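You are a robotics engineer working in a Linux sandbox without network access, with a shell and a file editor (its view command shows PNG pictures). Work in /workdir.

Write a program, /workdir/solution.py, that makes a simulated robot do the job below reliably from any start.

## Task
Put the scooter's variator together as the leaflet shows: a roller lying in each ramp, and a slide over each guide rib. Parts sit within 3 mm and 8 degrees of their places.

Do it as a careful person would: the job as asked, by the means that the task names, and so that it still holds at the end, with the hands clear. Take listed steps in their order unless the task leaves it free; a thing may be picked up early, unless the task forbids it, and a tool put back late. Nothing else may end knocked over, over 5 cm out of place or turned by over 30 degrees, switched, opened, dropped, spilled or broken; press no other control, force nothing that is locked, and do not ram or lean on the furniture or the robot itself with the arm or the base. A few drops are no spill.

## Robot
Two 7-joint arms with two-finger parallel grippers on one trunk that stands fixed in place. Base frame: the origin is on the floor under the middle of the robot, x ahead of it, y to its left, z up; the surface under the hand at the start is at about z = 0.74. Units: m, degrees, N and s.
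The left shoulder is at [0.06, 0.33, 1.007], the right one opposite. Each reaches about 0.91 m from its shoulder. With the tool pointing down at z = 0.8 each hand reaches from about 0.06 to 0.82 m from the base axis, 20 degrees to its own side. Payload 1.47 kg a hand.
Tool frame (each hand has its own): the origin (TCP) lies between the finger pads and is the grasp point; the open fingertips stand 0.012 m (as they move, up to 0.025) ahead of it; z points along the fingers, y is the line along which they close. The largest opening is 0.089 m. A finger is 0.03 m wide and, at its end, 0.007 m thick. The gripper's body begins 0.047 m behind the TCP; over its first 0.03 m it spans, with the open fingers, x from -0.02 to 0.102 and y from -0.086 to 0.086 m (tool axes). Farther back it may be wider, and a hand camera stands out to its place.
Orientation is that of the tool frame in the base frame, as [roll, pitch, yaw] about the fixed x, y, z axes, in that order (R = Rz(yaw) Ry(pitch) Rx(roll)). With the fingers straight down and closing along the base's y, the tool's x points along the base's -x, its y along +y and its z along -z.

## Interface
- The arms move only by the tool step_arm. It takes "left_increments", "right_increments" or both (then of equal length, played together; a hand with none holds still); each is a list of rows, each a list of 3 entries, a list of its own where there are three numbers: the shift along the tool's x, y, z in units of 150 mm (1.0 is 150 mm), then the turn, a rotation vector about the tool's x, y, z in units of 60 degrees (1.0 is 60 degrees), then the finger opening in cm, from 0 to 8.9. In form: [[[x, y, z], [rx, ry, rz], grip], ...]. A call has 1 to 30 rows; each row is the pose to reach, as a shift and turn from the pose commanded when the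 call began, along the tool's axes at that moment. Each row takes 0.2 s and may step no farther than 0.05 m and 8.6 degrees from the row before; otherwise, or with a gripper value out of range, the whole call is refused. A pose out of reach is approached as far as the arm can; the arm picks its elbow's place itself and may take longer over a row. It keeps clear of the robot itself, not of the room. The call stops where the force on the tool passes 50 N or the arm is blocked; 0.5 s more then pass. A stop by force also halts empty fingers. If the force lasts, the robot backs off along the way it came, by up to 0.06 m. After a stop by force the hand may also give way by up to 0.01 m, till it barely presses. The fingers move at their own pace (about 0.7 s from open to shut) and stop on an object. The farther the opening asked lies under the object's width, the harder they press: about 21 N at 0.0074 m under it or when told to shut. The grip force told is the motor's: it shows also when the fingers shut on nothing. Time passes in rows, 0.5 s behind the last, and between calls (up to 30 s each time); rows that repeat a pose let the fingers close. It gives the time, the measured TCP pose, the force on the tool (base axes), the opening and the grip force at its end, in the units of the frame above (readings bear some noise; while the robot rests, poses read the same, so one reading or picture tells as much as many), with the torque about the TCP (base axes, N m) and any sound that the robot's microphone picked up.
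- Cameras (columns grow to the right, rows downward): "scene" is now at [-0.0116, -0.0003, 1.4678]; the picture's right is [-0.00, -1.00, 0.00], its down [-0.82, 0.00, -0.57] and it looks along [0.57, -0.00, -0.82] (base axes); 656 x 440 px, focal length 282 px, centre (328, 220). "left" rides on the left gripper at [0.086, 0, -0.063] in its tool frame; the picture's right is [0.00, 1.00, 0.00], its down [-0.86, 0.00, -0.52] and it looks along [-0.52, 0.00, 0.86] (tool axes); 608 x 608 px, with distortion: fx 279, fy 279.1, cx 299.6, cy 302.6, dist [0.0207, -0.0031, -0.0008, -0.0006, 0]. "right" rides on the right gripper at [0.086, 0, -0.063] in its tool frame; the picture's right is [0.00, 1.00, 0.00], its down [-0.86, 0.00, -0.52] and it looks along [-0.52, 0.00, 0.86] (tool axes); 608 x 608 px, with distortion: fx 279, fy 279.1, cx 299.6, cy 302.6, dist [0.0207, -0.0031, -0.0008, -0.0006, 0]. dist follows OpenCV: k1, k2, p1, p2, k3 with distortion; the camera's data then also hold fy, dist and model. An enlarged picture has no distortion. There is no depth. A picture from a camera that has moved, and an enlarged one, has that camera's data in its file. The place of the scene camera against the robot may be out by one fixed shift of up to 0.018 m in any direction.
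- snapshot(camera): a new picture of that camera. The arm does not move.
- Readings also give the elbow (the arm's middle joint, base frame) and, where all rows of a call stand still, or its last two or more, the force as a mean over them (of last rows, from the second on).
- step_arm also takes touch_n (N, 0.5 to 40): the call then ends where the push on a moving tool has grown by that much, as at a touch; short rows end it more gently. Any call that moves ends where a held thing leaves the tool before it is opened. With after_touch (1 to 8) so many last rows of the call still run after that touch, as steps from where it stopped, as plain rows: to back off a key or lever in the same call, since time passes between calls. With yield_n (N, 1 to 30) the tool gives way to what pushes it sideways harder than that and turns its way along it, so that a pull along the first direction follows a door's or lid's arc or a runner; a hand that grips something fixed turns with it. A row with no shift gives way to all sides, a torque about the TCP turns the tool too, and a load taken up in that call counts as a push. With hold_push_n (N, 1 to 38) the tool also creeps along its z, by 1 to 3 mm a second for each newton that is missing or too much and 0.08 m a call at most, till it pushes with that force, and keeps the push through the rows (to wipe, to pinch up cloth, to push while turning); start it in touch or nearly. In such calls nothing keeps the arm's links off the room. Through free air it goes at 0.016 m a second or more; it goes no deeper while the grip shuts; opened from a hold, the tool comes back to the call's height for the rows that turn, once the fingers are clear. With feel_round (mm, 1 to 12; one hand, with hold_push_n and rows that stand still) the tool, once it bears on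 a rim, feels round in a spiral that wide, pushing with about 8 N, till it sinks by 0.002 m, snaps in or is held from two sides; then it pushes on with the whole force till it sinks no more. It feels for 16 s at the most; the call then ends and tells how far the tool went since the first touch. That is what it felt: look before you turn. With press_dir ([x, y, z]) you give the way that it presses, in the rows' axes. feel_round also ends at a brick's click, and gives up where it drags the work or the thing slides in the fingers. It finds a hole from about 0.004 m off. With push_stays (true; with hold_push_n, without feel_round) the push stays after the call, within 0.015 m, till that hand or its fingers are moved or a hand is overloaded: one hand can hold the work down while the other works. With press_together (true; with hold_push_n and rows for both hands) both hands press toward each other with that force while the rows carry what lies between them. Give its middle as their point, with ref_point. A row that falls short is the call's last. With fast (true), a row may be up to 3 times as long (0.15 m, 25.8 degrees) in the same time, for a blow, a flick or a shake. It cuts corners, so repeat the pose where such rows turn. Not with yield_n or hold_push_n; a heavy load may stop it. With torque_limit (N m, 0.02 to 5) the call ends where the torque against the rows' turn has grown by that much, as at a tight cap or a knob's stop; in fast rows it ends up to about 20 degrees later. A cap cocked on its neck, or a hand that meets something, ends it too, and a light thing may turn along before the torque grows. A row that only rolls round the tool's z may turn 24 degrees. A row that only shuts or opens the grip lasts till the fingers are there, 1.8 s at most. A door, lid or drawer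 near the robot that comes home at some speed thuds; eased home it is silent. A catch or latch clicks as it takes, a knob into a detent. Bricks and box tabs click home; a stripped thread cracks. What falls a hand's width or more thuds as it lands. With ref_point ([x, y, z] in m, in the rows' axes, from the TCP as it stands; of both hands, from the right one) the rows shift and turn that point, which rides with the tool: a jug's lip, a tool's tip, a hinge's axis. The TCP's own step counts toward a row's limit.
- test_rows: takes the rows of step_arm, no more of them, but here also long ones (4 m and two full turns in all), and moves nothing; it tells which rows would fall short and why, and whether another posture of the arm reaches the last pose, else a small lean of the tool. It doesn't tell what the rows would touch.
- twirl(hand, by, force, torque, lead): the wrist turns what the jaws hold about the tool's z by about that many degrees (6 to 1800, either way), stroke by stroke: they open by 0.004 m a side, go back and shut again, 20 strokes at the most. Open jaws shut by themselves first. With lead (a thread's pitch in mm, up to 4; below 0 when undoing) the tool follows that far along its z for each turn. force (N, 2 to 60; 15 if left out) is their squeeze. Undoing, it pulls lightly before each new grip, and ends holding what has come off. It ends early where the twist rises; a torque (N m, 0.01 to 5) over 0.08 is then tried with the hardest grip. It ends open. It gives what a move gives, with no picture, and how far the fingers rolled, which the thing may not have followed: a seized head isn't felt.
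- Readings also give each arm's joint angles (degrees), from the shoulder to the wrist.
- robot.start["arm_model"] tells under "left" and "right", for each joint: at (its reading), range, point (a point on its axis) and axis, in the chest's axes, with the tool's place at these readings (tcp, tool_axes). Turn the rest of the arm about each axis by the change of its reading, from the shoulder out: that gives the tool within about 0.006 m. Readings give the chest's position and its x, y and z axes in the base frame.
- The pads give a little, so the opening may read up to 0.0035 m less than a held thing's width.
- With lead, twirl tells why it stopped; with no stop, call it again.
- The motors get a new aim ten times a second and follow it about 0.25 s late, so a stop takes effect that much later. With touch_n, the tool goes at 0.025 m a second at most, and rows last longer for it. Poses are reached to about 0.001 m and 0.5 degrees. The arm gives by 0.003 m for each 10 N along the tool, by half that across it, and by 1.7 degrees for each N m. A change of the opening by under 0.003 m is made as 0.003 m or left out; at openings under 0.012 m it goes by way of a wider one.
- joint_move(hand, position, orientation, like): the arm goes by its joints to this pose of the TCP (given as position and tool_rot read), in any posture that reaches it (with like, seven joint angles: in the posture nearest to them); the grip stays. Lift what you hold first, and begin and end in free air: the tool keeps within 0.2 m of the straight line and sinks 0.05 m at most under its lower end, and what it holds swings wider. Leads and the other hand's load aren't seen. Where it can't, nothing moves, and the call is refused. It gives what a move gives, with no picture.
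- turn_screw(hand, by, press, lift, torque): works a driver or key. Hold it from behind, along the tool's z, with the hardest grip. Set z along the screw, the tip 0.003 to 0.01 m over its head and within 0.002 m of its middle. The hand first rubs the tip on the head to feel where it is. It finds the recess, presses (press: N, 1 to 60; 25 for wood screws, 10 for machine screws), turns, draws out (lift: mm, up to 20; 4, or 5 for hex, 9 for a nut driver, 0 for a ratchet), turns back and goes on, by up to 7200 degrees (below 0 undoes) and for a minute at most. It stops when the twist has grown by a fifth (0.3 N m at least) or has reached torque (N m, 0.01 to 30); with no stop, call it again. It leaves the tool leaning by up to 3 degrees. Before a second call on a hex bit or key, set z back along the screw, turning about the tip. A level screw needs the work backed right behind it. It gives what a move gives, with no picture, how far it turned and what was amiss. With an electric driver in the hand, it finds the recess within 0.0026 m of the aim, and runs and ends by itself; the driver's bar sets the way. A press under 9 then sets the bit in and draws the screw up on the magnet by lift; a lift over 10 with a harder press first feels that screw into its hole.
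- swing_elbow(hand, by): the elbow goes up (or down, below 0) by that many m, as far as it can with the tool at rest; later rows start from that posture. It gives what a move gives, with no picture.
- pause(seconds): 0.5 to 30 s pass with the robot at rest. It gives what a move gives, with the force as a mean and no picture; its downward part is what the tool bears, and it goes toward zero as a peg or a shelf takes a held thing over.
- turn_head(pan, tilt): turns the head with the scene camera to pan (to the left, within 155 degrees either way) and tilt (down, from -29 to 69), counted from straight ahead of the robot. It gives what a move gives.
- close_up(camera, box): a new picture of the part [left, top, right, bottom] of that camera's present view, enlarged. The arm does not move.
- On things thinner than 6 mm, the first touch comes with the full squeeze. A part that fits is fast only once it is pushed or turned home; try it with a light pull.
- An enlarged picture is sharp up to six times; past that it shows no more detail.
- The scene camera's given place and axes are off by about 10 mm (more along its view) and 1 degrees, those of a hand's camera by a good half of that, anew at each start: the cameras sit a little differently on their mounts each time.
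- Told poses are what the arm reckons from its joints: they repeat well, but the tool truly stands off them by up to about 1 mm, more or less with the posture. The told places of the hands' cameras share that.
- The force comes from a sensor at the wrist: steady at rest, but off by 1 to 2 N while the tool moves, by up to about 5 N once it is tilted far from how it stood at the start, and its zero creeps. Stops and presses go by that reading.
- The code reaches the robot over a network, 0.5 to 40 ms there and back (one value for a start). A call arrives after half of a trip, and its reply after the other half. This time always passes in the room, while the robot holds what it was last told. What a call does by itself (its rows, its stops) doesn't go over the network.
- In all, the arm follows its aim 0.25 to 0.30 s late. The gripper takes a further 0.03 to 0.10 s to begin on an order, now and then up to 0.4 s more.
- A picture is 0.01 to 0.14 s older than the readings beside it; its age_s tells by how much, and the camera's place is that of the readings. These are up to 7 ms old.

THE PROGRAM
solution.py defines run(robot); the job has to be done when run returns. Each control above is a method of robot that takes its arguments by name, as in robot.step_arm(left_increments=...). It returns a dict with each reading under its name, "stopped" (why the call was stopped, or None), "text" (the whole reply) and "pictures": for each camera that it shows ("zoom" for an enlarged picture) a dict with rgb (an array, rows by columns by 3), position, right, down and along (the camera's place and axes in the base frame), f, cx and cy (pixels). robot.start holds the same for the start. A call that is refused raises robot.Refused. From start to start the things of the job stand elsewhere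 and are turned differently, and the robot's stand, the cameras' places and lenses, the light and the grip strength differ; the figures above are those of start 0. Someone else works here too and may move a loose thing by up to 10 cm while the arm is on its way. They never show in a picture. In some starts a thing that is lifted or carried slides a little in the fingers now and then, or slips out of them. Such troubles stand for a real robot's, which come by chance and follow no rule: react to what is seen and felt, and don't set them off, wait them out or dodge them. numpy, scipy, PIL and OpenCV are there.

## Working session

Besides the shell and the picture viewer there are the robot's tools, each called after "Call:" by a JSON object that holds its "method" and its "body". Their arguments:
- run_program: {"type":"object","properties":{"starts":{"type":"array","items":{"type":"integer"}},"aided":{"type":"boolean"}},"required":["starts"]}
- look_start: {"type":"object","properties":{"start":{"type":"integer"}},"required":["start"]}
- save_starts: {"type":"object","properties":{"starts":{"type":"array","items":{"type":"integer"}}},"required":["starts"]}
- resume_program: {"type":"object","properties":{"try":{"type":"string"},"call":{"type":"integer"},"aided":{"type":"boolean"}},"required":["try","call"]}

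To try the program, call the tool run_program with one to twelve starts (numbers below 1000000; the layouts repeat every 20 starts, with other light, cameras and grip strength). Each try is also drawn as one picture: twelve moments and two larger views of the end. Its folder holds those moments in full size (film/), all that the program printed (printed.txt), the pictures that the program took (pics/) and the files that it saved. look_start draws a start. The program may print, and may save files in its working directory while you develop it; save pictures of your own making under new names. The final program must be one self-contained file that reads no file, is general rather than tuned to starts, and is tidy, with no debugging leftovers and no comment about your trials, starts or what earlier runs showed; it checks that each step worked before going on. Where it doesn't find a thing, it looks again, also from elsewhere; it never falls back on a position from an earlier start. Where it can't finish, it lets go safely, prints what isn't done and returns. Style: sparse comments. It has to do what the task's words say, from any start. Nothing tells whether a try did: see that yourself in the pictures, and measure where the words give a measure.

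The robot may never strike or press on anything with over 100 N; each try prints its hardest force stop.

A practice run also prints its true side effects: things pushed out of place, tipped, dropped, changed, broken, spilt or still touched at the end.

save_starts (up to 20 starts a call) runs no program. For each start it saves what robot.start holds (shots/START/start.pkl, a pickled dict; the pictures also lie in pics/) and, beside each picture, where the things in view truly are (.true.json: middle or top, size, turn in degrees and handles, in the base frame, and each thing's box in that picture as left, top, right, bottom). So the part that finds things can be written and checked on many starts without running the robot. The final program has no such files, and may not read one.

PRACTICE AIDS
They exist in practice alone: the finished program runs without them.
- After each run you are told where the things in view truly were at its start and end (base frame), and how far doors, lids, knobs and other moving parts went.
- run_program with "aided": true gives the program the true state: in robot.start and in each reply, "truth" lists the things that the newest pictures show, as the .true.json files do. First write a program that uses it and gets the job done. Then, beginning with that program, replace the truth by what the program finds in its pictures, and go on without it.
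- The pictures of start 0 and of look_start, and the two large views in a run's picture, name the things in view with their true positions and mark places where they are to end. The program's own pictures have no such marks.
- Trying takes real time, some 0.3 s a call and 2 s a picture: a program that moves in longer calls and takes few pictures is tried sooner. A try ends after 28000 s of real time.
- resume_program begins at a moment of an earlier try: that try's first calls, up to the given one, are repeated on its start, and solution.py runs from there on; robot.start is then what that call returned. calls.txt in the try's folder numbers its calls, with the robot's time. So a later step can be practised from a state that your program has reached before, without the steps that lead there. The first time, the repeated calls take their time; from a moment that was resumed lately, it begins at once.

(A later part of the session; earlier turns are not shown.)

```bash
cd /workdir; cat runs/009_start1/log.txt | cut -c1-260 | sed -n 200,225p; cat dev/c_vision.py
```

```text
[208 c83]   plan look there cost5.5 0.0s right [ 490.5 -122.6  864.8] yaw-120 tilt0 roll0
[210 c84]     examine Slide [ 479.6 -141.9  747.8] up[0.0, -0.0, 1.0] yaw166 s0.96 c1.0 d [ 0.3  0.  -0.1] 
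[210 c93]   NO PLAN take a slide 9.0s
[210 c93] TROUBLE found no way to take a slide
[210 c93]   plan look there cost5.4 0.0s right [ 496.7 -127.5  864.7] yaw-140 tilt0 roll0
[212 c94]     examine Slide [ 480.2 -141.8  748.2] up[0.0, -0.0, 1.0] yaw166 s0.98 c1.0 d [0.6 0.  0.4] 
[212 c103]   NO PLAN take a slide 8.9s
[212 c103] TROUBLE found no way to take a slide
[212 c103]   plan look there cost5.5 0.0s right [ 501.2 -134.2  865.1] yaw-160 tilt0 roll0
[214 c104]     examine Slide [ 480.2 -141.8  748. ] up[0.0, -0.0, 1.0] yaw166 s0.98 c1.0 d [ 0.   0.1 -0.3] 
[214 c113]   NO PLAN take a slide 9.0s
[214 c113] TROUBLE found no way to take a slide
[214 c113]   plan look there cost5.5 0.0s right [ 502.5 -141.8  864.8] yaw-180 tilt0 roll0
[216 c114]     examine Slide [ 480.4 -142.   748.3] up[0.0, 0.02, 1.0] yaw167 s0.93 c1.0 d [ 0.2 -0.2  0.3] 
[216 c123]   NO PLAN take a slide 8.7s
[216 c123] TROUBLE found no way to take a slide
[216 c123]   plan look there cost5.5 0.0s right [ 501.4 -149.6  865.2] yaw-200 tilt0 roll0
[218 c124]     examine Slide [ 480.6 -142.3  748.5] up[0.0, -0.0, 1.0] yaw166 s0.98 c1.0 d [ 0.2 -0.3  0.2] 
[218 c133]   NO PLAN take a slide 9.1s
[218 c133] TROUBLE found no way to take a slide
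[218 c133]   plan look there cost5.5 0.0s right [ 497.7 -156.6  865.4] yaw-220 tilt0 roll0
[220 c134]     examine Slide [ 480.6 -142.6  748.5] up[0.0, -0.0, 1.0] yaw166 s0.94 c0.8 d [ 0.  -0.3 -0.1] 
[220 c143]   NO PLAN take a slide 8.9s
[220 c143] TROUBLE found no way to take a slide
[220 c143]   plan look there cost5.5 0.0s right [ 497.7 -156.9  865.3] yaw-220 tilt0 roll0
[222 c145]     examine Slide [ 480.7 -142.6  748.5] up[0.0, -0.0, 1.0] yaw166 s0.97 c0.9 d [ 0.1 -0.   0. ] 


class Picture:
    def __init__(self, data, correction, white):
        axes = Rotation.from_matrix(np.array([data["right"], data["down"], data["along"]]).T).as_matrix()
        self.told = Pose(axes, 1000 * np.array(data["position"]))
        self.eye, self.white = self.told @ correction, white
        self.f, self.centre = data["f"], vec(data["cx"], data["cy"]) - 0.5
        self.rgb = cv2.GaussianBlur(np.asarray(data["rgb"], np.float32), (0, 0), 0.8)
        self.size = vec(*self.rgb.shape[1::-1])

    def project(self, points):
        local = self.eye.local(points)
        return local[..., :2] / np.maximum(local[..., 2:], 1) * self.f + self.centre

    def shows(self, points, margin=4):
        uv = self.project(points)
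        return ((uv > margin) & (uv < self.size - margin)).all(-1)

    def scale(self, point):
        return self.f / self.eye.local(point)[2]

    def at_height(self, uv, z):
        rays = (uv - self.centre) / self.f @ self.eye.R[:, :2].T + self.eye.R[:, 2]
        return self.eye.p + rays * ((z - self.eye.p[2]) / rays[..., 2:])

    def sample(self, uv, cell=1.0):
        rgb = self.rgb if cell < 1.5 else cv2.GaussianBlur(self.rgb, (0, 0), 0.4 * cell)
        return cv2.remap(rgb, uv.astype(np.float32), None, cv2.INTER_CUBIC, borderMode=cv2.BORDER_REPLICATE)

    def colours(self, points=None):
        """Lightness and the lean toward green and toward blue, of each pixel or of the given points."""
        rgb = self.rgb if points is None else self.sample(self.project(points)[None]).clip(0)
        red, green, blue = np.moveaxis(np.log((rgb + 3) / self.white), 2, 0)
        return np.exp(green), green - 0.62 * red - 0.38 * blue, blue - green

    def colour_agreement(self, thing, others):
        points = thing.pose(0.8 * thing.shape.edges[:, :3])
        front = points + 0.5 * thing.shape.radius * unit(self.eye.p - points)
        hidden = np.any([other.hides(front, self.eye.p) for other in others], axis=0)
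        right = thing.shape.coloured(*self.colours(points))[0] & ~hidden
        return min(1, right.sum() / (1 + (~hidden).sum()) / thing.shape.fill)

    def covered(self, things, z, margin):
        """The pixels where one of the things stands before the level z."""
        rows, columns = self.rgb.shape[:2]
        points = self.at_height(np.mgrid[1:columns + 1:3, 1:rows + 1:3].T, z)
        mask = np.any([thing.hides(points.reshape(-1, 3), self.eye.p, margin) for thing in things], axis=0)
        return mask.reshape(points.shape[:2]).repeat(3, 0).repeat(3, 1)[:rows, :columns]

    def marks(self, mask, points):
        u, v = np.moveaxis(np.clip(np.round(self.project(points)), 0, self.size - 1).astype(int), -1, 0)
        return mask[v, u] & self.shows(points, 0)

    def trace(self, edges):
        uv = self.project(edges[:, :3])
        along = unit(self.project(edges[:, :3] + 0.01 * edges[:, 3:]) - uv)
        return uv, along, along[:, ::-1] * [-1, 1]

    def nearest_steps(self, uv, along, across, reach):
        """How many pixels across each edge the likeliest step in colour lies; nan where there is none."""
        offsets = np.arange(-np.ceil(reach) - 1, np.ceil(reach) + 1.1, 0.5)
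        lines = [self.sample((uv + k * along)[:, None] + offsets[:, None] * across[:, None]) for k in (-1.5, 0, 1.5)]
        profile = sum(lines) / 3
        light = profile[:, 1:-1].mean(2) + 30
        step = norm(profile[:, 2:] - profile[:, :-2]) / light
        askew = norm(lines[0] - lines[2])[:, 1:-1] / 3 / light
        before, peak, after = step[:, :-2], step[:, 1:-1], step[:, 2:]
        found = (peak > before) & (peak >= after) & (peak > 0.025) & (askew[:, 1:-1] < 0.6 * peak)
        at = offsets[2:-2] + found * 0.25 * (before - after) / np.minimum(before - 2 * peak + after, -1e-9)
        weight = found * peak / (peak + 0.1) * np.exp(-3 * (at / reach) ** 2)
        return np.where(found.any(1), (weight * at).sum(1) / (weight.sum(1) + 1e-9), np.nan)

    def edge_field(self, uv, cell, half):
        """The directions of edges, as doubled angles, on a grid round a pixel."""
        steps = np.arange(-half, half + 1) * cell
        patch = np.log(np.maximum(self.sample(uv + np.dstack(np.meshgrid(steps, steps)), cell), 0) + 25)
        gy, gx = np.gradient(patch, axis=(0, 1))
        field = np.dstack([(gx * gx - gy * gy).sum(2), 2 * (gx * gy).sum(2)])
        energy = (gx * gx + gy * gy).sum(2)
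        field /= (0.4 * energy + 0.6 * cv2.GaussianBlur(energy, (0, 0), 2) + 0.05 ** 2)[..., None]
        return cv2.GaussianBlur(field, (0, 0), 0.8)


def match(picture, shape, point, turns, reach, others=()):
    """The shape in each of the turns, shifted on the level to where it suits the picture; best first."""
    grain = max(shape.grain, 0.8 / picture.scale(point))
    cell = grain * picture.scale(point)
    models = [Thing(shape, Pose(R, point)).edges_from(picture.eye.p, others) for R in turns]
    middle = np.vstack(models + [np.r_[point, EX]])[:, :3].mean(0)
    origin = picture.project(middle)
    half = int(abs(picture.project(np.vstack(models)[:, :3]) - origin).max(initial=0) / cell) + 2
    shift = int(reach / grain) + 1
    field = picture.edge_field(origin, cell, half + shift)
    far = 0.08 * (np.mgrid[-shift:shift + 1, -shift:shift + 1] ** 2).sum(0) / shift ** 2
    things = []
    for R, edges in zip(turns, models):
        uv, _, across = picture.trace(edges)
        (u, v), (nx, ny) = np.round((uv - origin) / cell).astype(int).T + half, across.T
        template = np.zeros((2 * half + 1, 2 * half + 1, 2), np.float32)
        np.add.at(template, (v, u), np.c_[nx * nx - ny * ny, 2 * nx * ny])
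        _, score, _, at = cv2.minMaxLoc(cv2.matchTemplate(field, template, cv2.TM_CCORR) / (len(u) + 10) - far)
        moved = picture.at_height(origin + (vec(*at) - shift) * cell, middle[2])
        things.append(Thing(shape, Pose(R, point + moved - middle), score))
    return sorted(things, key=lambda thing: -thing.score)


def refine(views, pose, reach, spread, others=(), axes=np.eye(3)):
    """Draw a pose onto the edges in views (pairs of picture and shape). spread tells how far it may shift along and
    turn about the axes. Gives the pose and the share of the edges that the pictures bear out."""
    start = pose
    hold = np.kron(np.eye(2), axes.T) / np.array(spread, float)[:, None]
    for count in range(30):
        slopes, misses, hits = [], [], []
        for picture, shape in views:
            edges = Thing(shape, pose).edges_from(picture.eye.p, others)
            edges = edges[picture.shows(edges[:, :3])]
            if len(edges) < 15:
                return start, 0.0
            pixels = max(2.5, reach * picture.scale(pose.p))
            uv, along, across = picture.trace(edges)
            miss = picture.nearest_steps(uv, along, across, pixels)
            local = picture.eye.local(edges[:, :3])
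            slope = np.c_[across, -(across * local[:, :2]).sum(1) / local[:, 2]] @ picture.eye.R.T * picture.f / local[:, 2:]
            weight = np.nan_to_num(0.5 / (1 + (miss / (0.5 * pixels)) ** 2))
            slopes.append(np.c_[slope, np.radians(np.cross(edges[:, :3] - pose.p, slope))] * weight[:, None])
            misses.append(np.nan_to_num(miss) * weight)
            hits.append(np.nan_to_num(np.exp(-0.5 * (miss / max(1, 0.18 * picture.scale(pose.p))) ** 2)))
        back = hold @ np.r_[start.p - pose.p, turn_of(start.R @ pose.R.T)]
        step = np.linalg.lstsq(np.vstack(slopes + [hold]), np.concatenate(misses + [back]), rcond=None)[0]
        pose = Pose(turn(step[3:]) @ pose.R, pose.p + step[:3])
        if count > 20 or abs(np.vstack(slopes) @ step).max() < 0.04 * pixels:
            if pixels == 2.5:
                break
            reach *= 0.55
    return pose, np.concatenate(hits).mean()


def locate(picture, shape, point, turns, reach, spread, others=(), tries=12, axes=np.eye(3)):
    best = Thing(shape, Pose(None, point))
    for count, thing in enumerate(match(picture, shape, point, turns, reach, others)[:tries]):
        thing = match(picture, shape, thing.pose.p, [thing.pose.R], 5 * shape.grain, others)[0]
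        pose, score = refine([(picture, shape)], thing.pose, 3 * shape.grain, spread, others, axes)
        if score > best.score:
            best = Thing(shape, pose, score)
        if count >= 3 and best.score > 0.75:
            break
    return best


def is_mat(light, green, blue):
    return (between(green, 0.06, 0.33) < 0) & (blue > -0.3)


def is_wood(light, green, blue):
    return (between(green, -0.09, 0.05) < 0) & (between(blue, -0.5, -0.17) < 0)


def is_red(light, green, blue):
    return (green < -0.3) & (blue > -0.45)


def grounded(thing, eye, table, known):
    """The thing moved along the line of sight till it rests on the table or on a known thing."""
    ray = unit(thing.pose.p - eye)
    points = thing.pose(thing.shape.edges[:, :3])
    shifts = ((table - points[:, 2].min()) / ray[2] - np.arange(0, 90, 0.5))[:, None] * ray
    gaps = either(*[other.distance(points + shifts[:, None]).min(1) for other in known])
    return Thing(thing.shape, thing.pose.shifted(shifts[np.argmax(gaps > -1)]), thing.score)


def detect(picture, shapes, table, known):
    """The parts that a picture shows on the bench beside the known things, the surest first."""
    colours = picture.colours()
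    ground = is_mat(*colours) | is_wood(*colours) | is_red(*colours) | PLATE.coloured(*colours)
    free = ~picture.covered(known, table + 14, 2.5)
    found = []
    for shape in shapes:
        blobs = cv2.morphologyEx((shape.coloured(*colours) & free).astype(np.uint8), cv2.MORPH_OPEN, np.ones((2, 2)))
        _, labels, stats, centres = cv2.connectedComponentsWithStats(blobs)
        for label in range(1, len(stats)):
            middle = picture.at_height(centres[label], table + 14)
            size = shape.radius * picture.scale(middle)
            if size < 4 or stats[label, 2:4].max() > 6 * size or stats[label, 4] < 0.12 * size ** 2:
                continue
            if picture.marks(ground, middle + circle(1.6 * shape.radius, 0, 4)[:, :3]).mean() < 0.35:
                continue
            blob = np.argwhere(labels == label)[:, ::-1]
            while len(blob) >= 0.12 * size ** 2:
                thing = locate(picture, shape, picture.at_height(blob.mean(0), table + 14), shape.turns,
                               shape.radius, (10, 10, 5, 8, 8, 15), known + found, 5)
                own = thing.hides(picture.at_height(blob, table - 20), picture.eye.p, 3)
                body = thing.pose(shape.edges[:, :3])
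                thing.score *= picture.colour_agreement(thing, known)
                if thing.score < 0.5 or own.mean() < 0.3 or not picture.shows(body).all():
                    break
                found.append(thing)
                blob = blob[~own]
    found.sort(key=lambda thing: -thing.score)
    return [grounded(thing.levelled(), picture.eye.p, table, known) for thing in found]
```

```bash
cd /workdir/dev; cat d_arm.py
```

```text
class Chain:
    """One arm's joints, for telling beforehand which poses it reaches with the elbow up."""

    def __init__(self, model, chest):
        self.at = np.array(model["at"])
        self.range = np.array(model["range"])
        self.points = chest(1000 * np.array(model["point"]))
        self.axes = unit(np.array(model["axis"]) @ chest.R.T)
        self.tool = chest @ Pose(np.array(model["tool_axes"]).T, 1000 * np.array(model["tcp"]))
        self.shoulder = self.points[0]
        self.rest = vec(0, 15, 0, 110, 0, 55, 0)
        self.rest_heading = heading(self.forward(self.rest)[0].p - self.shoulder)

    def forward(self, q):
        move, points, axes = Pose(), [], []
        for point, axis, change in zip(self.points, self.axes, q - self.at):
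            points.append(move(point))
            axes.append(move.R @ axis)
            R = turn(axis * change)
            move = move @ Pose(R, point - R @ point)
        return move @ self.tool, np.array(points), np.array(axes)

    def solve(self, pose):
        q = self.rest.copy()
        q[0] = wrap(heading(pose.p - self.shoulder) - self.rest_heading) * np.sign(self.axes[0, 2])
        used = [0, 1, 3, 4, 5]
        for _ in range(25):
            tool, points, axes = self.forward(q)
            along = tool.R[:, 2]
            error = np.r_[(pose.p - tool.p) / 300, pose.R[:, 2] - along]
            if norm(error) < 2e-3:
                q[6] = turn_of(pose.R @ tool.R.T) @ axes[6]
                return q
            jacobian = np.c_[np.cross(axes, tool.p - points) / 300, np.cross(axes, along)][used]
            step = np.degrees(np.linalg.solve(jacobian @ jacobian.T + 1e-3 * np.eye(5), jacobian @ error))
            q[used] += step * min(1, 25 / abs(step).max())
        return None

    def posture(self, pose):
        q = self.solve(pose)
        if q is None or q[3] < 32 or q[5] < 8:
            return None
        spare = np.minimum(q - self.range[:, 0], self.range[:, 1] - q)
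        return q if spare.min() > 8 and spare[6] > 14 else None

    def balls(self, q):
        elbow, wrist = self.forward(q)[1][3:5]
        return np.c_[np.linspace(wrist, elbow, 4), np.full(4, 70)]


@lru_cache
def hand_balls(opening):
    """The hand as points with radii, in the tool's axes."""
    half, tip = opening / 2, fingertip(opening)
    rim = [(-15, 0, -41), (-15, 0, -2.2), (-12.8, 0, 0), (12.8, 0, 0), (15, 0, -2.2), (15, 0, -41)]
    rim = np.r_[rim, outline(rim, 3)[:, :3], outline([(0, 0, -2), (0, 0, -41)], 4)[:, :3]]
    bracket = outline([(-8.5, 0, -41), (-8.5, 0, -13), (-4, 0, -8.5), (4, 0, -8.5), (8.5, 0, -13), (8.5, 0, -41)], 3)
    finger = np.r_[rim - EZ + 0.01 * EY, rim + 7 * EY, bracket[:, :3] + 13.7 * EY] + [0, half, tip]
    side = np.r_[np.c_[finger, np.zeros(len(finger))],
                 [(0, half + 14, tip - 50, 17), (0, half + 28, tip - 61, 18), (0, min(half + 41, 74), -50, 18),
                  (0, 30, -72, 30), (0, 22, -105, 41), (0, 15, -140, 48)]]
    return np.r_[side, side * [1, -1, 1, 1], [(0, 0, -70, 27), (0, 0, -175, 52), (0, 0, -215, 58), (0, 0, -250, 64),
                                              (97, 0, -82, 30), (60, 0, -100, 26)]]


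class Camera:
    def __init__(self, robot, name):
        self.robot, self.name = robot, name
        self.correction, self.white = Pose(), vec(190, 175, 155)
        self.full = self.picture(robot.start, name)

    def picture(self, reply, key):
        return Picture(reply["pictures"][key], self.correction, self.white)

    def snapshot(self):
        self.full = self.picture(self.robot.snapshot(camera=self.name), self.name)
        return self.full

    def enlarge(self, pixels):
        size = self.full.size
        low, high = np.clip([pixels.min(0), pixels.max(0)], 0, size)
        span = size * np.clip(((high - low) / size).max(), 1 / 6, 0.9)
        corner = np.clip((low + high - span) / 2, 0, size - span)
        box = [round(v) for v in np.r_[corner, corner + span]]
        return self.picture(self.robot.close_up(camera=self.name, box=box), "zoom")

    def look(self, point, radius):
        return self.enlarge(self.full.project(point + radius * np.r_[np.eye(3), -np.eye(3)] @ self.full.eye.R.T))

    def mosaic(self, points):
        """One sharp picture of a wide area, joined from enlarged ones."""
        pixels = np.clip(self.full.project(points), 0, self.full.size)
        low, span = pixels.min(0), np.ptp(pixels, axis=0)
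        cell = span / (3, 2)
        tiles = [self.enlarge(low + [at * cell - 2, (at + 1) * cell + 2]) for at in np.array(list(np.ndindex(3, 2)))]
        zoom = tiles[0].f / self.full.f
        size, centre = (span * zoom).astype(int), (self.full.centre - low) * zoom
        rgb = np.zeros((size[1], size[0], 3), np.float32)
        for tile in tiles:
            ratio = tiles[0].f / tile.f
            cv2.warpAffine(tile.rgb, np.c_[ratio * np.eye(2), centre - ratio * tile.centre], tuple(size), rgb,
                           borderMode=cv2.BORDER_TRANSPARENT)
        whole = tiles[0]
        whole.rgb, whole.size, whole.centre = rgb, size, centre
        return whole


class Arm:
    """pose is where the tool was last seen to be, aim where it was last sent."""

    def __init__(self, robot, name, side):
        self.robot, self.name, self.side = robot, name, side
        start = robot.start
        chest = Pose(np.array(start["chest axes"]).T, 1000 * np.array(start["chest position"]))
        self.chain = Chain(start["arm_model"][name], chest)
        self.parking = Pose(hand_axes(60 * side), self.chain.shoulder + vec(230, 230 * side, 55))
        self.read(start)
        self.aim, self.sightings, self.opening = self.pose, 0, 89
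        self.camera = Camera(robot, name)
        self.told_mount = self.pose.inverse() @ self.camera.full.told
        self.set_mount(MOUNT)
        self.held = self.grip = None

    def set_mount(self, mount):
        self.mount = mount
        self.camera.correction = self.told_mount.inverse() @ mount

    def read(self, reply):
        R = Rotation.from_euler("xyz", reply[self.name + "_tool_rot"], degrees=True).as_matrix()
        self.pose = Pose(R, 1000 * np.array(reply[self.name + "_position"]))
        self.joints = np.array(reply[self.name + "_joint angles"])
        self.gap = 1000 * reply[self.name + "_finger_gap"]
        return reply["stopped"]

    def look(self, point, radius):
        self.camera.full.eye = self.pose @ self.mount
        picture = self.camera.look(point, radius)
        self.pose = picture.told @ self.told_mount.inverse()
        self.sightings += 1
        self.aim = self.aim.toward(self.pose, max(0.12, 1 / (1 + self.sightings)))
        return picture

    def holds(self):
        return self.gap > self.grip.width - 4.5

    def fingers(self):
        return Thing(Fingers(max(self.gap, self.grip.width if self.held else 0)), self.pose)

    def play(self, poses, **options):
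        """Run through poses and come to rest; gives the reason of a stop."""
        poses = poses + poses[-1:]
        while poses:
            rows = []
            for pose in poses[:30]:
                step = self.aim.inverse() @ pose
                rotvec = turn_of(step.R)
                if norm(rotvec) > 170:
                    break
                rows.append([(step.p / 150).tolist(), (rotvec / 60).tolist(), float(self.opening) / 10])
            stopped = self.read(self.robot.step_arm(**{self.name + "_increments": rows}, **options))
            self.aim, poses = poses[len(rows) - 1], poses[len(rows):]
            if stopped or not (poses or self.pose.near(self.aim, 3, 2)):
                self.aim, self.sightings = self.pose, 0
                return stopped or "the hand fell short"
        return None

    def line(self, start, end, stride):
        """Poses along a straight line; the roll goes the way round that the wrist's range allows."""
        lean = swing(start.R[:, 2], end.R[:, 2])
        roll = turn_of((turn(lean) @ start.R).T @ end.R)[2]
        first, last = self.chain.solve(start), self.chain.solve(end)
        if first is not None and last is not None:
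            wrist = (last[6] - first[6]) * np.sign(self.chain.axes[6] @ self.chain.tool.R[:, 2])
            roll = wrist + wrap(roll - wrist)
        count = int(max(1, np.ceil(norm(end.p - start.p) / stride), np.ceil(np.hypot(norm(lean), roll) / 8.2)))
        return [Pose(turn(lean * t) @ start.R @ turn(EZ * roll * t), start.p + t * (end.p - start.p))
                for t in np.arange(1, count + 1) / count]

    def path(self, route, stride):
        return [pose for start, end in zip([self.aim] + route, route) for pose in self.line(start, end, stride) + [end]]

    def move(self, *route, stride=30):
        stopped = self.play(self.path(list(route), stride))
        if stopped:
            raise Trouble(f"the {self.name} arm was stopped: {stopped}")

    def feel(self, pose, force):
        """Go slowly till the pose is reached or something is touched; gives the distance that is left."""
        self.play(self.path([pose], 3), touch_n=force)
        return norm(self.aim.p - pose.p)

    def set_opening(self, opening):
        self.opening = opening
        self.play([self.aim] * 3)

    def straighten(self):
        """Bring the elbow back up, where it has drifted."""
        q = self.chain.posture(self.aim)
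        if q is not None and abs(self.joints[2]) > 20:
            angles = Rotation.from_matrix(self.aim.R).as_euler("xyz", degrees=True)
            try:
                self.read(self.robot.joint_move(hand=self.name, position=(self.aim.p / 1000).tolist(),
                                                orientation=angles.tolist(), like=q.tolist()))
            except self.robot.Refused:
                return
            self.aim, self.sightings = self.pose, 0

    def calibrate(self):
        """Find where the hand's camera truly sits from the look of the fingers."""
        views = []
        for opening, radius in ((18, 40), (70, 78)):
            self.set_opening(opening)
            self.play([self.aim] * 2)
            picture = self.look(self.pose(10 * EZ), radius)
            picture.eye = MOUNT
            views.append((picture, Fingers(self.gap)))
        guesses = [match(*views[0], depth * EZ, [np.eye(3)], 16)[0] for depth in range(-21, 22, 3)]
        guesses = [match(*views[0], guess.pose.p, [np.eye(3)], 3)[0] for guess in guesses]
        fits = []
        for guess in sorted(guesses, key=lambda thing: -thing.score)[:4]:
            pose, _ = refine(views[:1], guess.pose, 1.5, (9, 9, 9, 0.05, 0.05, 0.05))
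            fits.append(refine(views, pose, 1, (5, 5, 5, 1, 1, 1)))
        pose, score = max(fits, key=lambda fit: fit[1])
        if score > 0.55:
            self.set_mount(pose.inverse() @ MOUNT)
        self.opening = 89
        return score > 0.55
```

```bash
cd /workdir/dev; cat e_plan.py
```

```text
class Bench:
    """What stands where on the bench."""
    CELL = 6

    def __init__(self, housing):
        self.centre = housing
        self.table = housing.p[2]
        self.housing = Thing(HOUSING, housing)
        self.fixtures, self.loose, self.seated = [], [], {}
        self.corner = housing.p - vec(330, 720, 0)
        self.clutter = np.full((1, 1, 1), 999.0)
        self.spots = np.zeros((0, 3))

    def known(self):
        parts = [Thing(shape, self.housing.pose @ pose) for (shape, _), pose in self.seated.items()]
        return [self.housing] + parts + self.fixtures

    def free_seats(self, shape):
        return {k: self.housing.pose @ seat for k, seat in enumerate(shape.seats) if (shape, k) not in self.seated}

    def wanted(self):
        return [shape for shape in (ROLLER, SLIDE, PLATE, SLEEVE) if self.free_seats(shape)]

    def note(self, thing):
        """Enter a part that was seen, as seated or as loose."""
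        self.loose = [other for other in self.loose if other.shape is not thing.shape
                      or norm(other.pose.p - thing.pose.p) > thing.shape.radius]
        for k, seat in enumerate(thing.shape.seats):
            if thing.sits_at(self.housing.pose @ seat, 2.2, 7):
                self.seated[thing.shape, k] = self.housing.pose.inverse() @ thing.pose
                return
        self.loose.append(thing)

    def room(self, points, without=None):
        """The distance from each point to the nearest thing that stands on the table."""
        room = ndimage.map_coordinates(self.clutter, ((points - self.corner) / self.CELL).T, order=1, mode="nearest")
        for thing in self.known() + self.loose:
            near = norm(points - thing.pose.p) < thing.shape.radius + 85
            if thing is not without and near.any():
                room[near] = np.minimum(room[near], thing.distance(points[near]))
        return room

    def clearance(self, balls, pose=Pose()):
        points = pose(balls[:, :3])
        return (np.minimum(self.room(points), points[:, 2] - self.table) - balls[:, 3]).min()

    def find_fixtures(self, picture):
        """Find the leaflet, the base and the boards. The leaflet's paper sets the picture's white."""
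        middle = self.centre.p
        leaflet = max((locate(picture, LEAFLET, middle + (150, y, 2), LEAFLET.turns, 100, (20, 20, 0.5, 0.3, 2, 5), tries=4)
                       for y in (-120, 0, 120)), key=lambda thing: thing.score)
        paper = picture.project(leaflet.pose(np.mgrid[20:280:10, -190:190:10, :1].T[0]))
        picture.white = np.percentile(picture.sample(paper), 70, axis=(0, 1))
        level = (0.1, 0.05, 0.05, 5)
        base = locate(picture, BASE, middle, spun([0 * EZ], 3, 180), 3, (0.3, 0.3) + level, [self.housing], 2)
        self.fixtures = [leaflet, Thing(BASE, Pose(base.pose.R, middle))]
        grid = middle + np.mgrid[-280:280:4, -520:520:4, :1].T[0]
        wood = picture.marks(is_wood(*picture.colours()), grid + 9 * EZ)
        labels, count = ndimage.label(ndimage.binary_opening(wood, np.ones((7, 7))))
        for area in (grid[labels == label + 1] for label in range(count)):
            if len(area) > 750:
                board = max((locate(picture, shape, area.mean(0), spun([0 * EZ], 3), 40, (9, 9) + level, tries=4)
                             for shape in BOARDS), key=lambda thing: thing.score)
                self.fixtures += [board] * bool(board.score > 0.5)

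    def map_clutter(self, picture):
        """Whatever is neither mat nor known counts as standing as high as the picture allows."""
        mat = is_mat(*picture.colours())
        strange = ~mat & ~picture.covered(self.known() + self.loose, self.table, 9)
        strange = ndimage.binary_opening(strange, np.ones((3, 3)))
        grid = self.corner + self.CELL * np.moveaxis(np.indices((125, 240, 45), np.float32), 0, -1)
        on_mat = picture.marks(ndimage.binary_erosion(mat, iterations=2), grid[:, :, 0])
        blocked = np.logical_and.accumulate(picture.marks(strange, grid), axis=2)
        blocked &= np.logical_or.accumulate(on_mat, axis=0)[..., None]
        self.clutter = self.CELL * (ndimage.distance_transform_edt(~blocked) - 0.5)
        inland = np.cumsum(on_mat, axis=0) > 70 / self.CELL
        self.spots = grid[::3, ::3, 0][(on_mat & inland)[::3, ::3]]

    def free_spots(self, arms, without=None):
        """Roomy places on the mat that both arms reach, each with a cost."""
        spots = self.spots
        for arm in arms:
            spots = spots[between(norm((spots - arm.chain.shoulder)[:, :2]), 290, 690) < 0]
        costs = (2500 / np.clip(self.room(spots + 5 * EZ, without), 1, 70) ** 2).tolist()
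        chosen = []
        for cost, spot in sorted(zip(costs, spots), key=lambda pair: pair[0]):
            if cost < 6 and len(chosen) < 6 and all(norm(spot - other) > 50 for _, other in chosen):
                chosen.append((cost - min(costs), spot))
        return chosen


# An option is a generator that yields its costs one by one and returns its plan.
def best_of(options):
    heap, paid = [(0.0, k, option) for k, option in enumerate(options)], 0.0
    while heap:
        cost, k, option = heapq.heappop(heap)
        if cost > paid:
            yield cost - paid
            paid = cost
        try:
            cost += next(option)
        except StopIteration as end:
            return end.value
        if cost < NEVER:
            heapq.heappush(heap, (cost, k, option))
    yield NEVER


def decide(options, what):
    search = best_of(options)
    try:
        while next(search) < NEVER:
            pass
    except StopIteration as end:
        return end.value
    raise Trouble(f"found no way to {what}")


def lean_cost(up):
    """The cost of the hand's lean, from the upward direction in the tool's axes."""
    tilt = np.degrees(np.arctan2(up[0], -up[2]))
    if not -33 < tilt < 78 or abs(up[1]) > 0.55:
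        return NEVER
    return abs(tilt) / (40 if tilt > 0 else 25) + 8 * up[1] ** 2


def tightness(clearance, least):
    return max(0.0, 12 * (least / clearance) ** 2 - 0.4) if clearance > least else NEVER


def approach(pose):
    """The most upward direction along the faces of the fingers."""
    return unit(EZ - pose.R[2, 1] * pose.R[:, 1])


Way = namedtuple("Way", "cost R seat")
Pick = namedtuple("Pick", "arm tool opening grip")
Put = namedtuple("Put", "tool hover seat")


class Planner:
    """Chooses how to take one part and where to let go of it: at its seat, or on the mat for a better grip."""
    REGRIP = 14

    def __init__(self, bench, arms, shape, part=None):
        self.bench, self.arms, self.shape, self.part = bench, arms, shape, part
        body = np.vstack([0.8 * shape.edges[:, :3], shape.edges[:, :3]])
        self.seats = [seat for seat in bench.free_seats(shape).values()
                      if all(other.distance(seat(body) + z * EZ).min() > 0
                             for other in bench.loose if other is not part for z in (0, 10))]
        self.spots = bench.free_spots(arms, part)

    def ways_down(self, R, grip):
        """The turns in which a part that has the turn R in the hand can be put down."""
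        ways = [Way(self.REGRIP * (1 + quarters) + lean_cost(R @ up), turn(swing(up, EZ)), None)
                for up, quarters in self.shape.rests]
        if grip.seats:
            for same in self.shape.symmetries:
                cost = lean_cost(R @ self.shape.seats[0].R[2].dot(same))
                ways += [Way(cost, seat.R @ same, seat) for seat in self.seats if cost < NEVER]
        return [way for way in ways if way.cost < NEVER]

    def reach(self, arm, tool, start):
        q = arm.chain.posture(tool)
        yield NEVER if q is None else abs(q[6] - start[6]) / 300 + max(0, 45 - q[3]) / 10
        above = arm.chain.posture(tool.shifted(80 * EZ))
        yield NEVER if above is None or self.bench.clearance(arm.chain.balls(q)) < 0 else 0
        return q

    def puts(self, arm, grip, held, ways, origin, start):
        shape, table = self.shape, self.bench.table
        balls = hand_balls(grip.width + 4)

        def at(cost, tool, rise, seat):
            yield cost + norm((tool.p - origin)[:2]) / (100 if seat else 400)
            yield tightness(self.bench.clearance(balls, tool), 0.4)
            yield from self.reach(arm, tool, start)
            return Put(tool, tool.shifted(rise * EZ), seat)

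        def by(way):
            yield way.cost
            tool = Pose(way.R) @ held.inverse()
            tips = tool(balls[balls[:, 3] == 0, :3])[:, 2].min()
            if way.seat:
                height = self.bench.housing.pose.local(way.seat.p)[2]
                drop = max(0, shape.lowest_tip - height - tips)
                yield drop / 4 if drop < {SLEEVE: 22, ROLLER: 15}.get(shape, 1) else NEVER
                rise = max(8, shape.hover - height - drop)
                return (yield from best_of(
                    at(out / 6, tool.shifted(way.seat(out * EX) + drop * EZ), rise, way.seat)
                    for out in ((0, 1.5, 3, 4.5) if shape is ROLLER else (0,))))
            height = -(shape.edges[:, :3] @ way.R[2]).min()
            drop = max(0, 2 - height - tips)
            yield drop * (1 + drop / 4)
            return (yield from best_of(at(cost, Pose(R, (*spot[:2], table + height + drop)) @ tool, 25, None)
                                       for cost, spot in self.spots for R in spun([0 * EZ], 20)))

        return map(by, ways)

    def picks(self, active, failed):
        part, bench = self.part, self.bench

        def with_opening(arm, grip, tool, opening, ways, q):
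            yield tightness(bench.clearance(hand_balls(opening), tool), 0.8)
            yield 5 * sum(tool.near(other, 7, 20) for other in failed)
            yield from best_of(self.puts(arm, grip, tool.inverse() @ part.pose, ways, tool.p, q))
            return Pick(arm, tool, opening, grip)

        def with_offset(arm, grip, R, aside, bite, ways, q):
            patch = grip.patch @ R
            tip = fingertip(grip.width)
            origin = vec(patch[:, 0].mean() + aside, 0, patch[:, 2].min() + bite + 1 - tip)
            x, _, z = (patch - origin).T
            depth = np.minimum(14 - abs(x), tip - 1 - z).max()
            yield (aside / 10) ** 2 + 0.25 * (self.shape.bite - depth) ** 2 if depth > 2.7 else NEVER
            tool = part.pose @ Pose(R, R @ origin)
            opening = max((grip.width + spare for spare in (12, 8, 5)),
                          key=lambda opening: min(5, bench.clearance(hand_balls(opening), tool)))
            return (yield from with_opening(arm, grip, tool, opening, ways, q))

        def with_turn(arm, grip, R):
            yield lean_cost(part.pose.R[2] @ R) + (arm is not active)
            ways = self.ways_down(R.T, grip)
            least = min((way.cost for way in ways), default=NEVER)
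            yield least
            q = yield from self.reach(arm, part.pose @ Pose(R, -25 * R[:, 2]), arm.joints)
            ways = [way._replace(cost=way.cost - least) for way in ways]
            return (yield from best_of(with_offset(arm, grip, R, aside, self.shape.bite + more, ways, q)
                                       for aside in range(-12, 13, 3) for more in (3, 0, -1.2, -2.4, -3.6)))

        return [with_turn(arm, grip, turn(swing(EY, grip.axis)) @ turn(EY * a))
                for arm in self.arms for grip in self.shape.grips for a in range(0, 360, 15)]


def viewpoints(bench, arm, point, extra, seen_from=()):
    """Options for poses from which an arm's camera looks at a point."""
    def option(yaw, tilt, distance):
        R = hand_axes(yaw, tilt)
        tool = Pose(R, point - R @ MOUNT(distance * EZ))
        eye = tool(MOUNT.p)
        yield extra + abs(tilt - 5) / 30 + (distance - 210) / 60 + 3 * sum(norm(eye - other) < 130 for other in seen_from)
        q = arm.chain.posture(tool)
        yield NEVER if q is None else abs(q[6] - arm.joints[6]) / 200 + max(0, 50 - q[3]) / 10
        around = point + circle(12, 5, 8)[:, :3]
        yield 6 * np.any([thing.hides(around, eye) for thing in bench.known()], axis=0).mean()
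        yield NEVER if min(bench.clearance(hand_balls(89), tool), bench.clearance(arm.chain.balls(q))) < 22 else 0
        return arm, tool

    return [option(yaw, tilt, distance)
            for yaw in range(0, 360, 20) for tilt in (-20, 0, 15, 30, 50) for distance in (210, 250, 300)]
```

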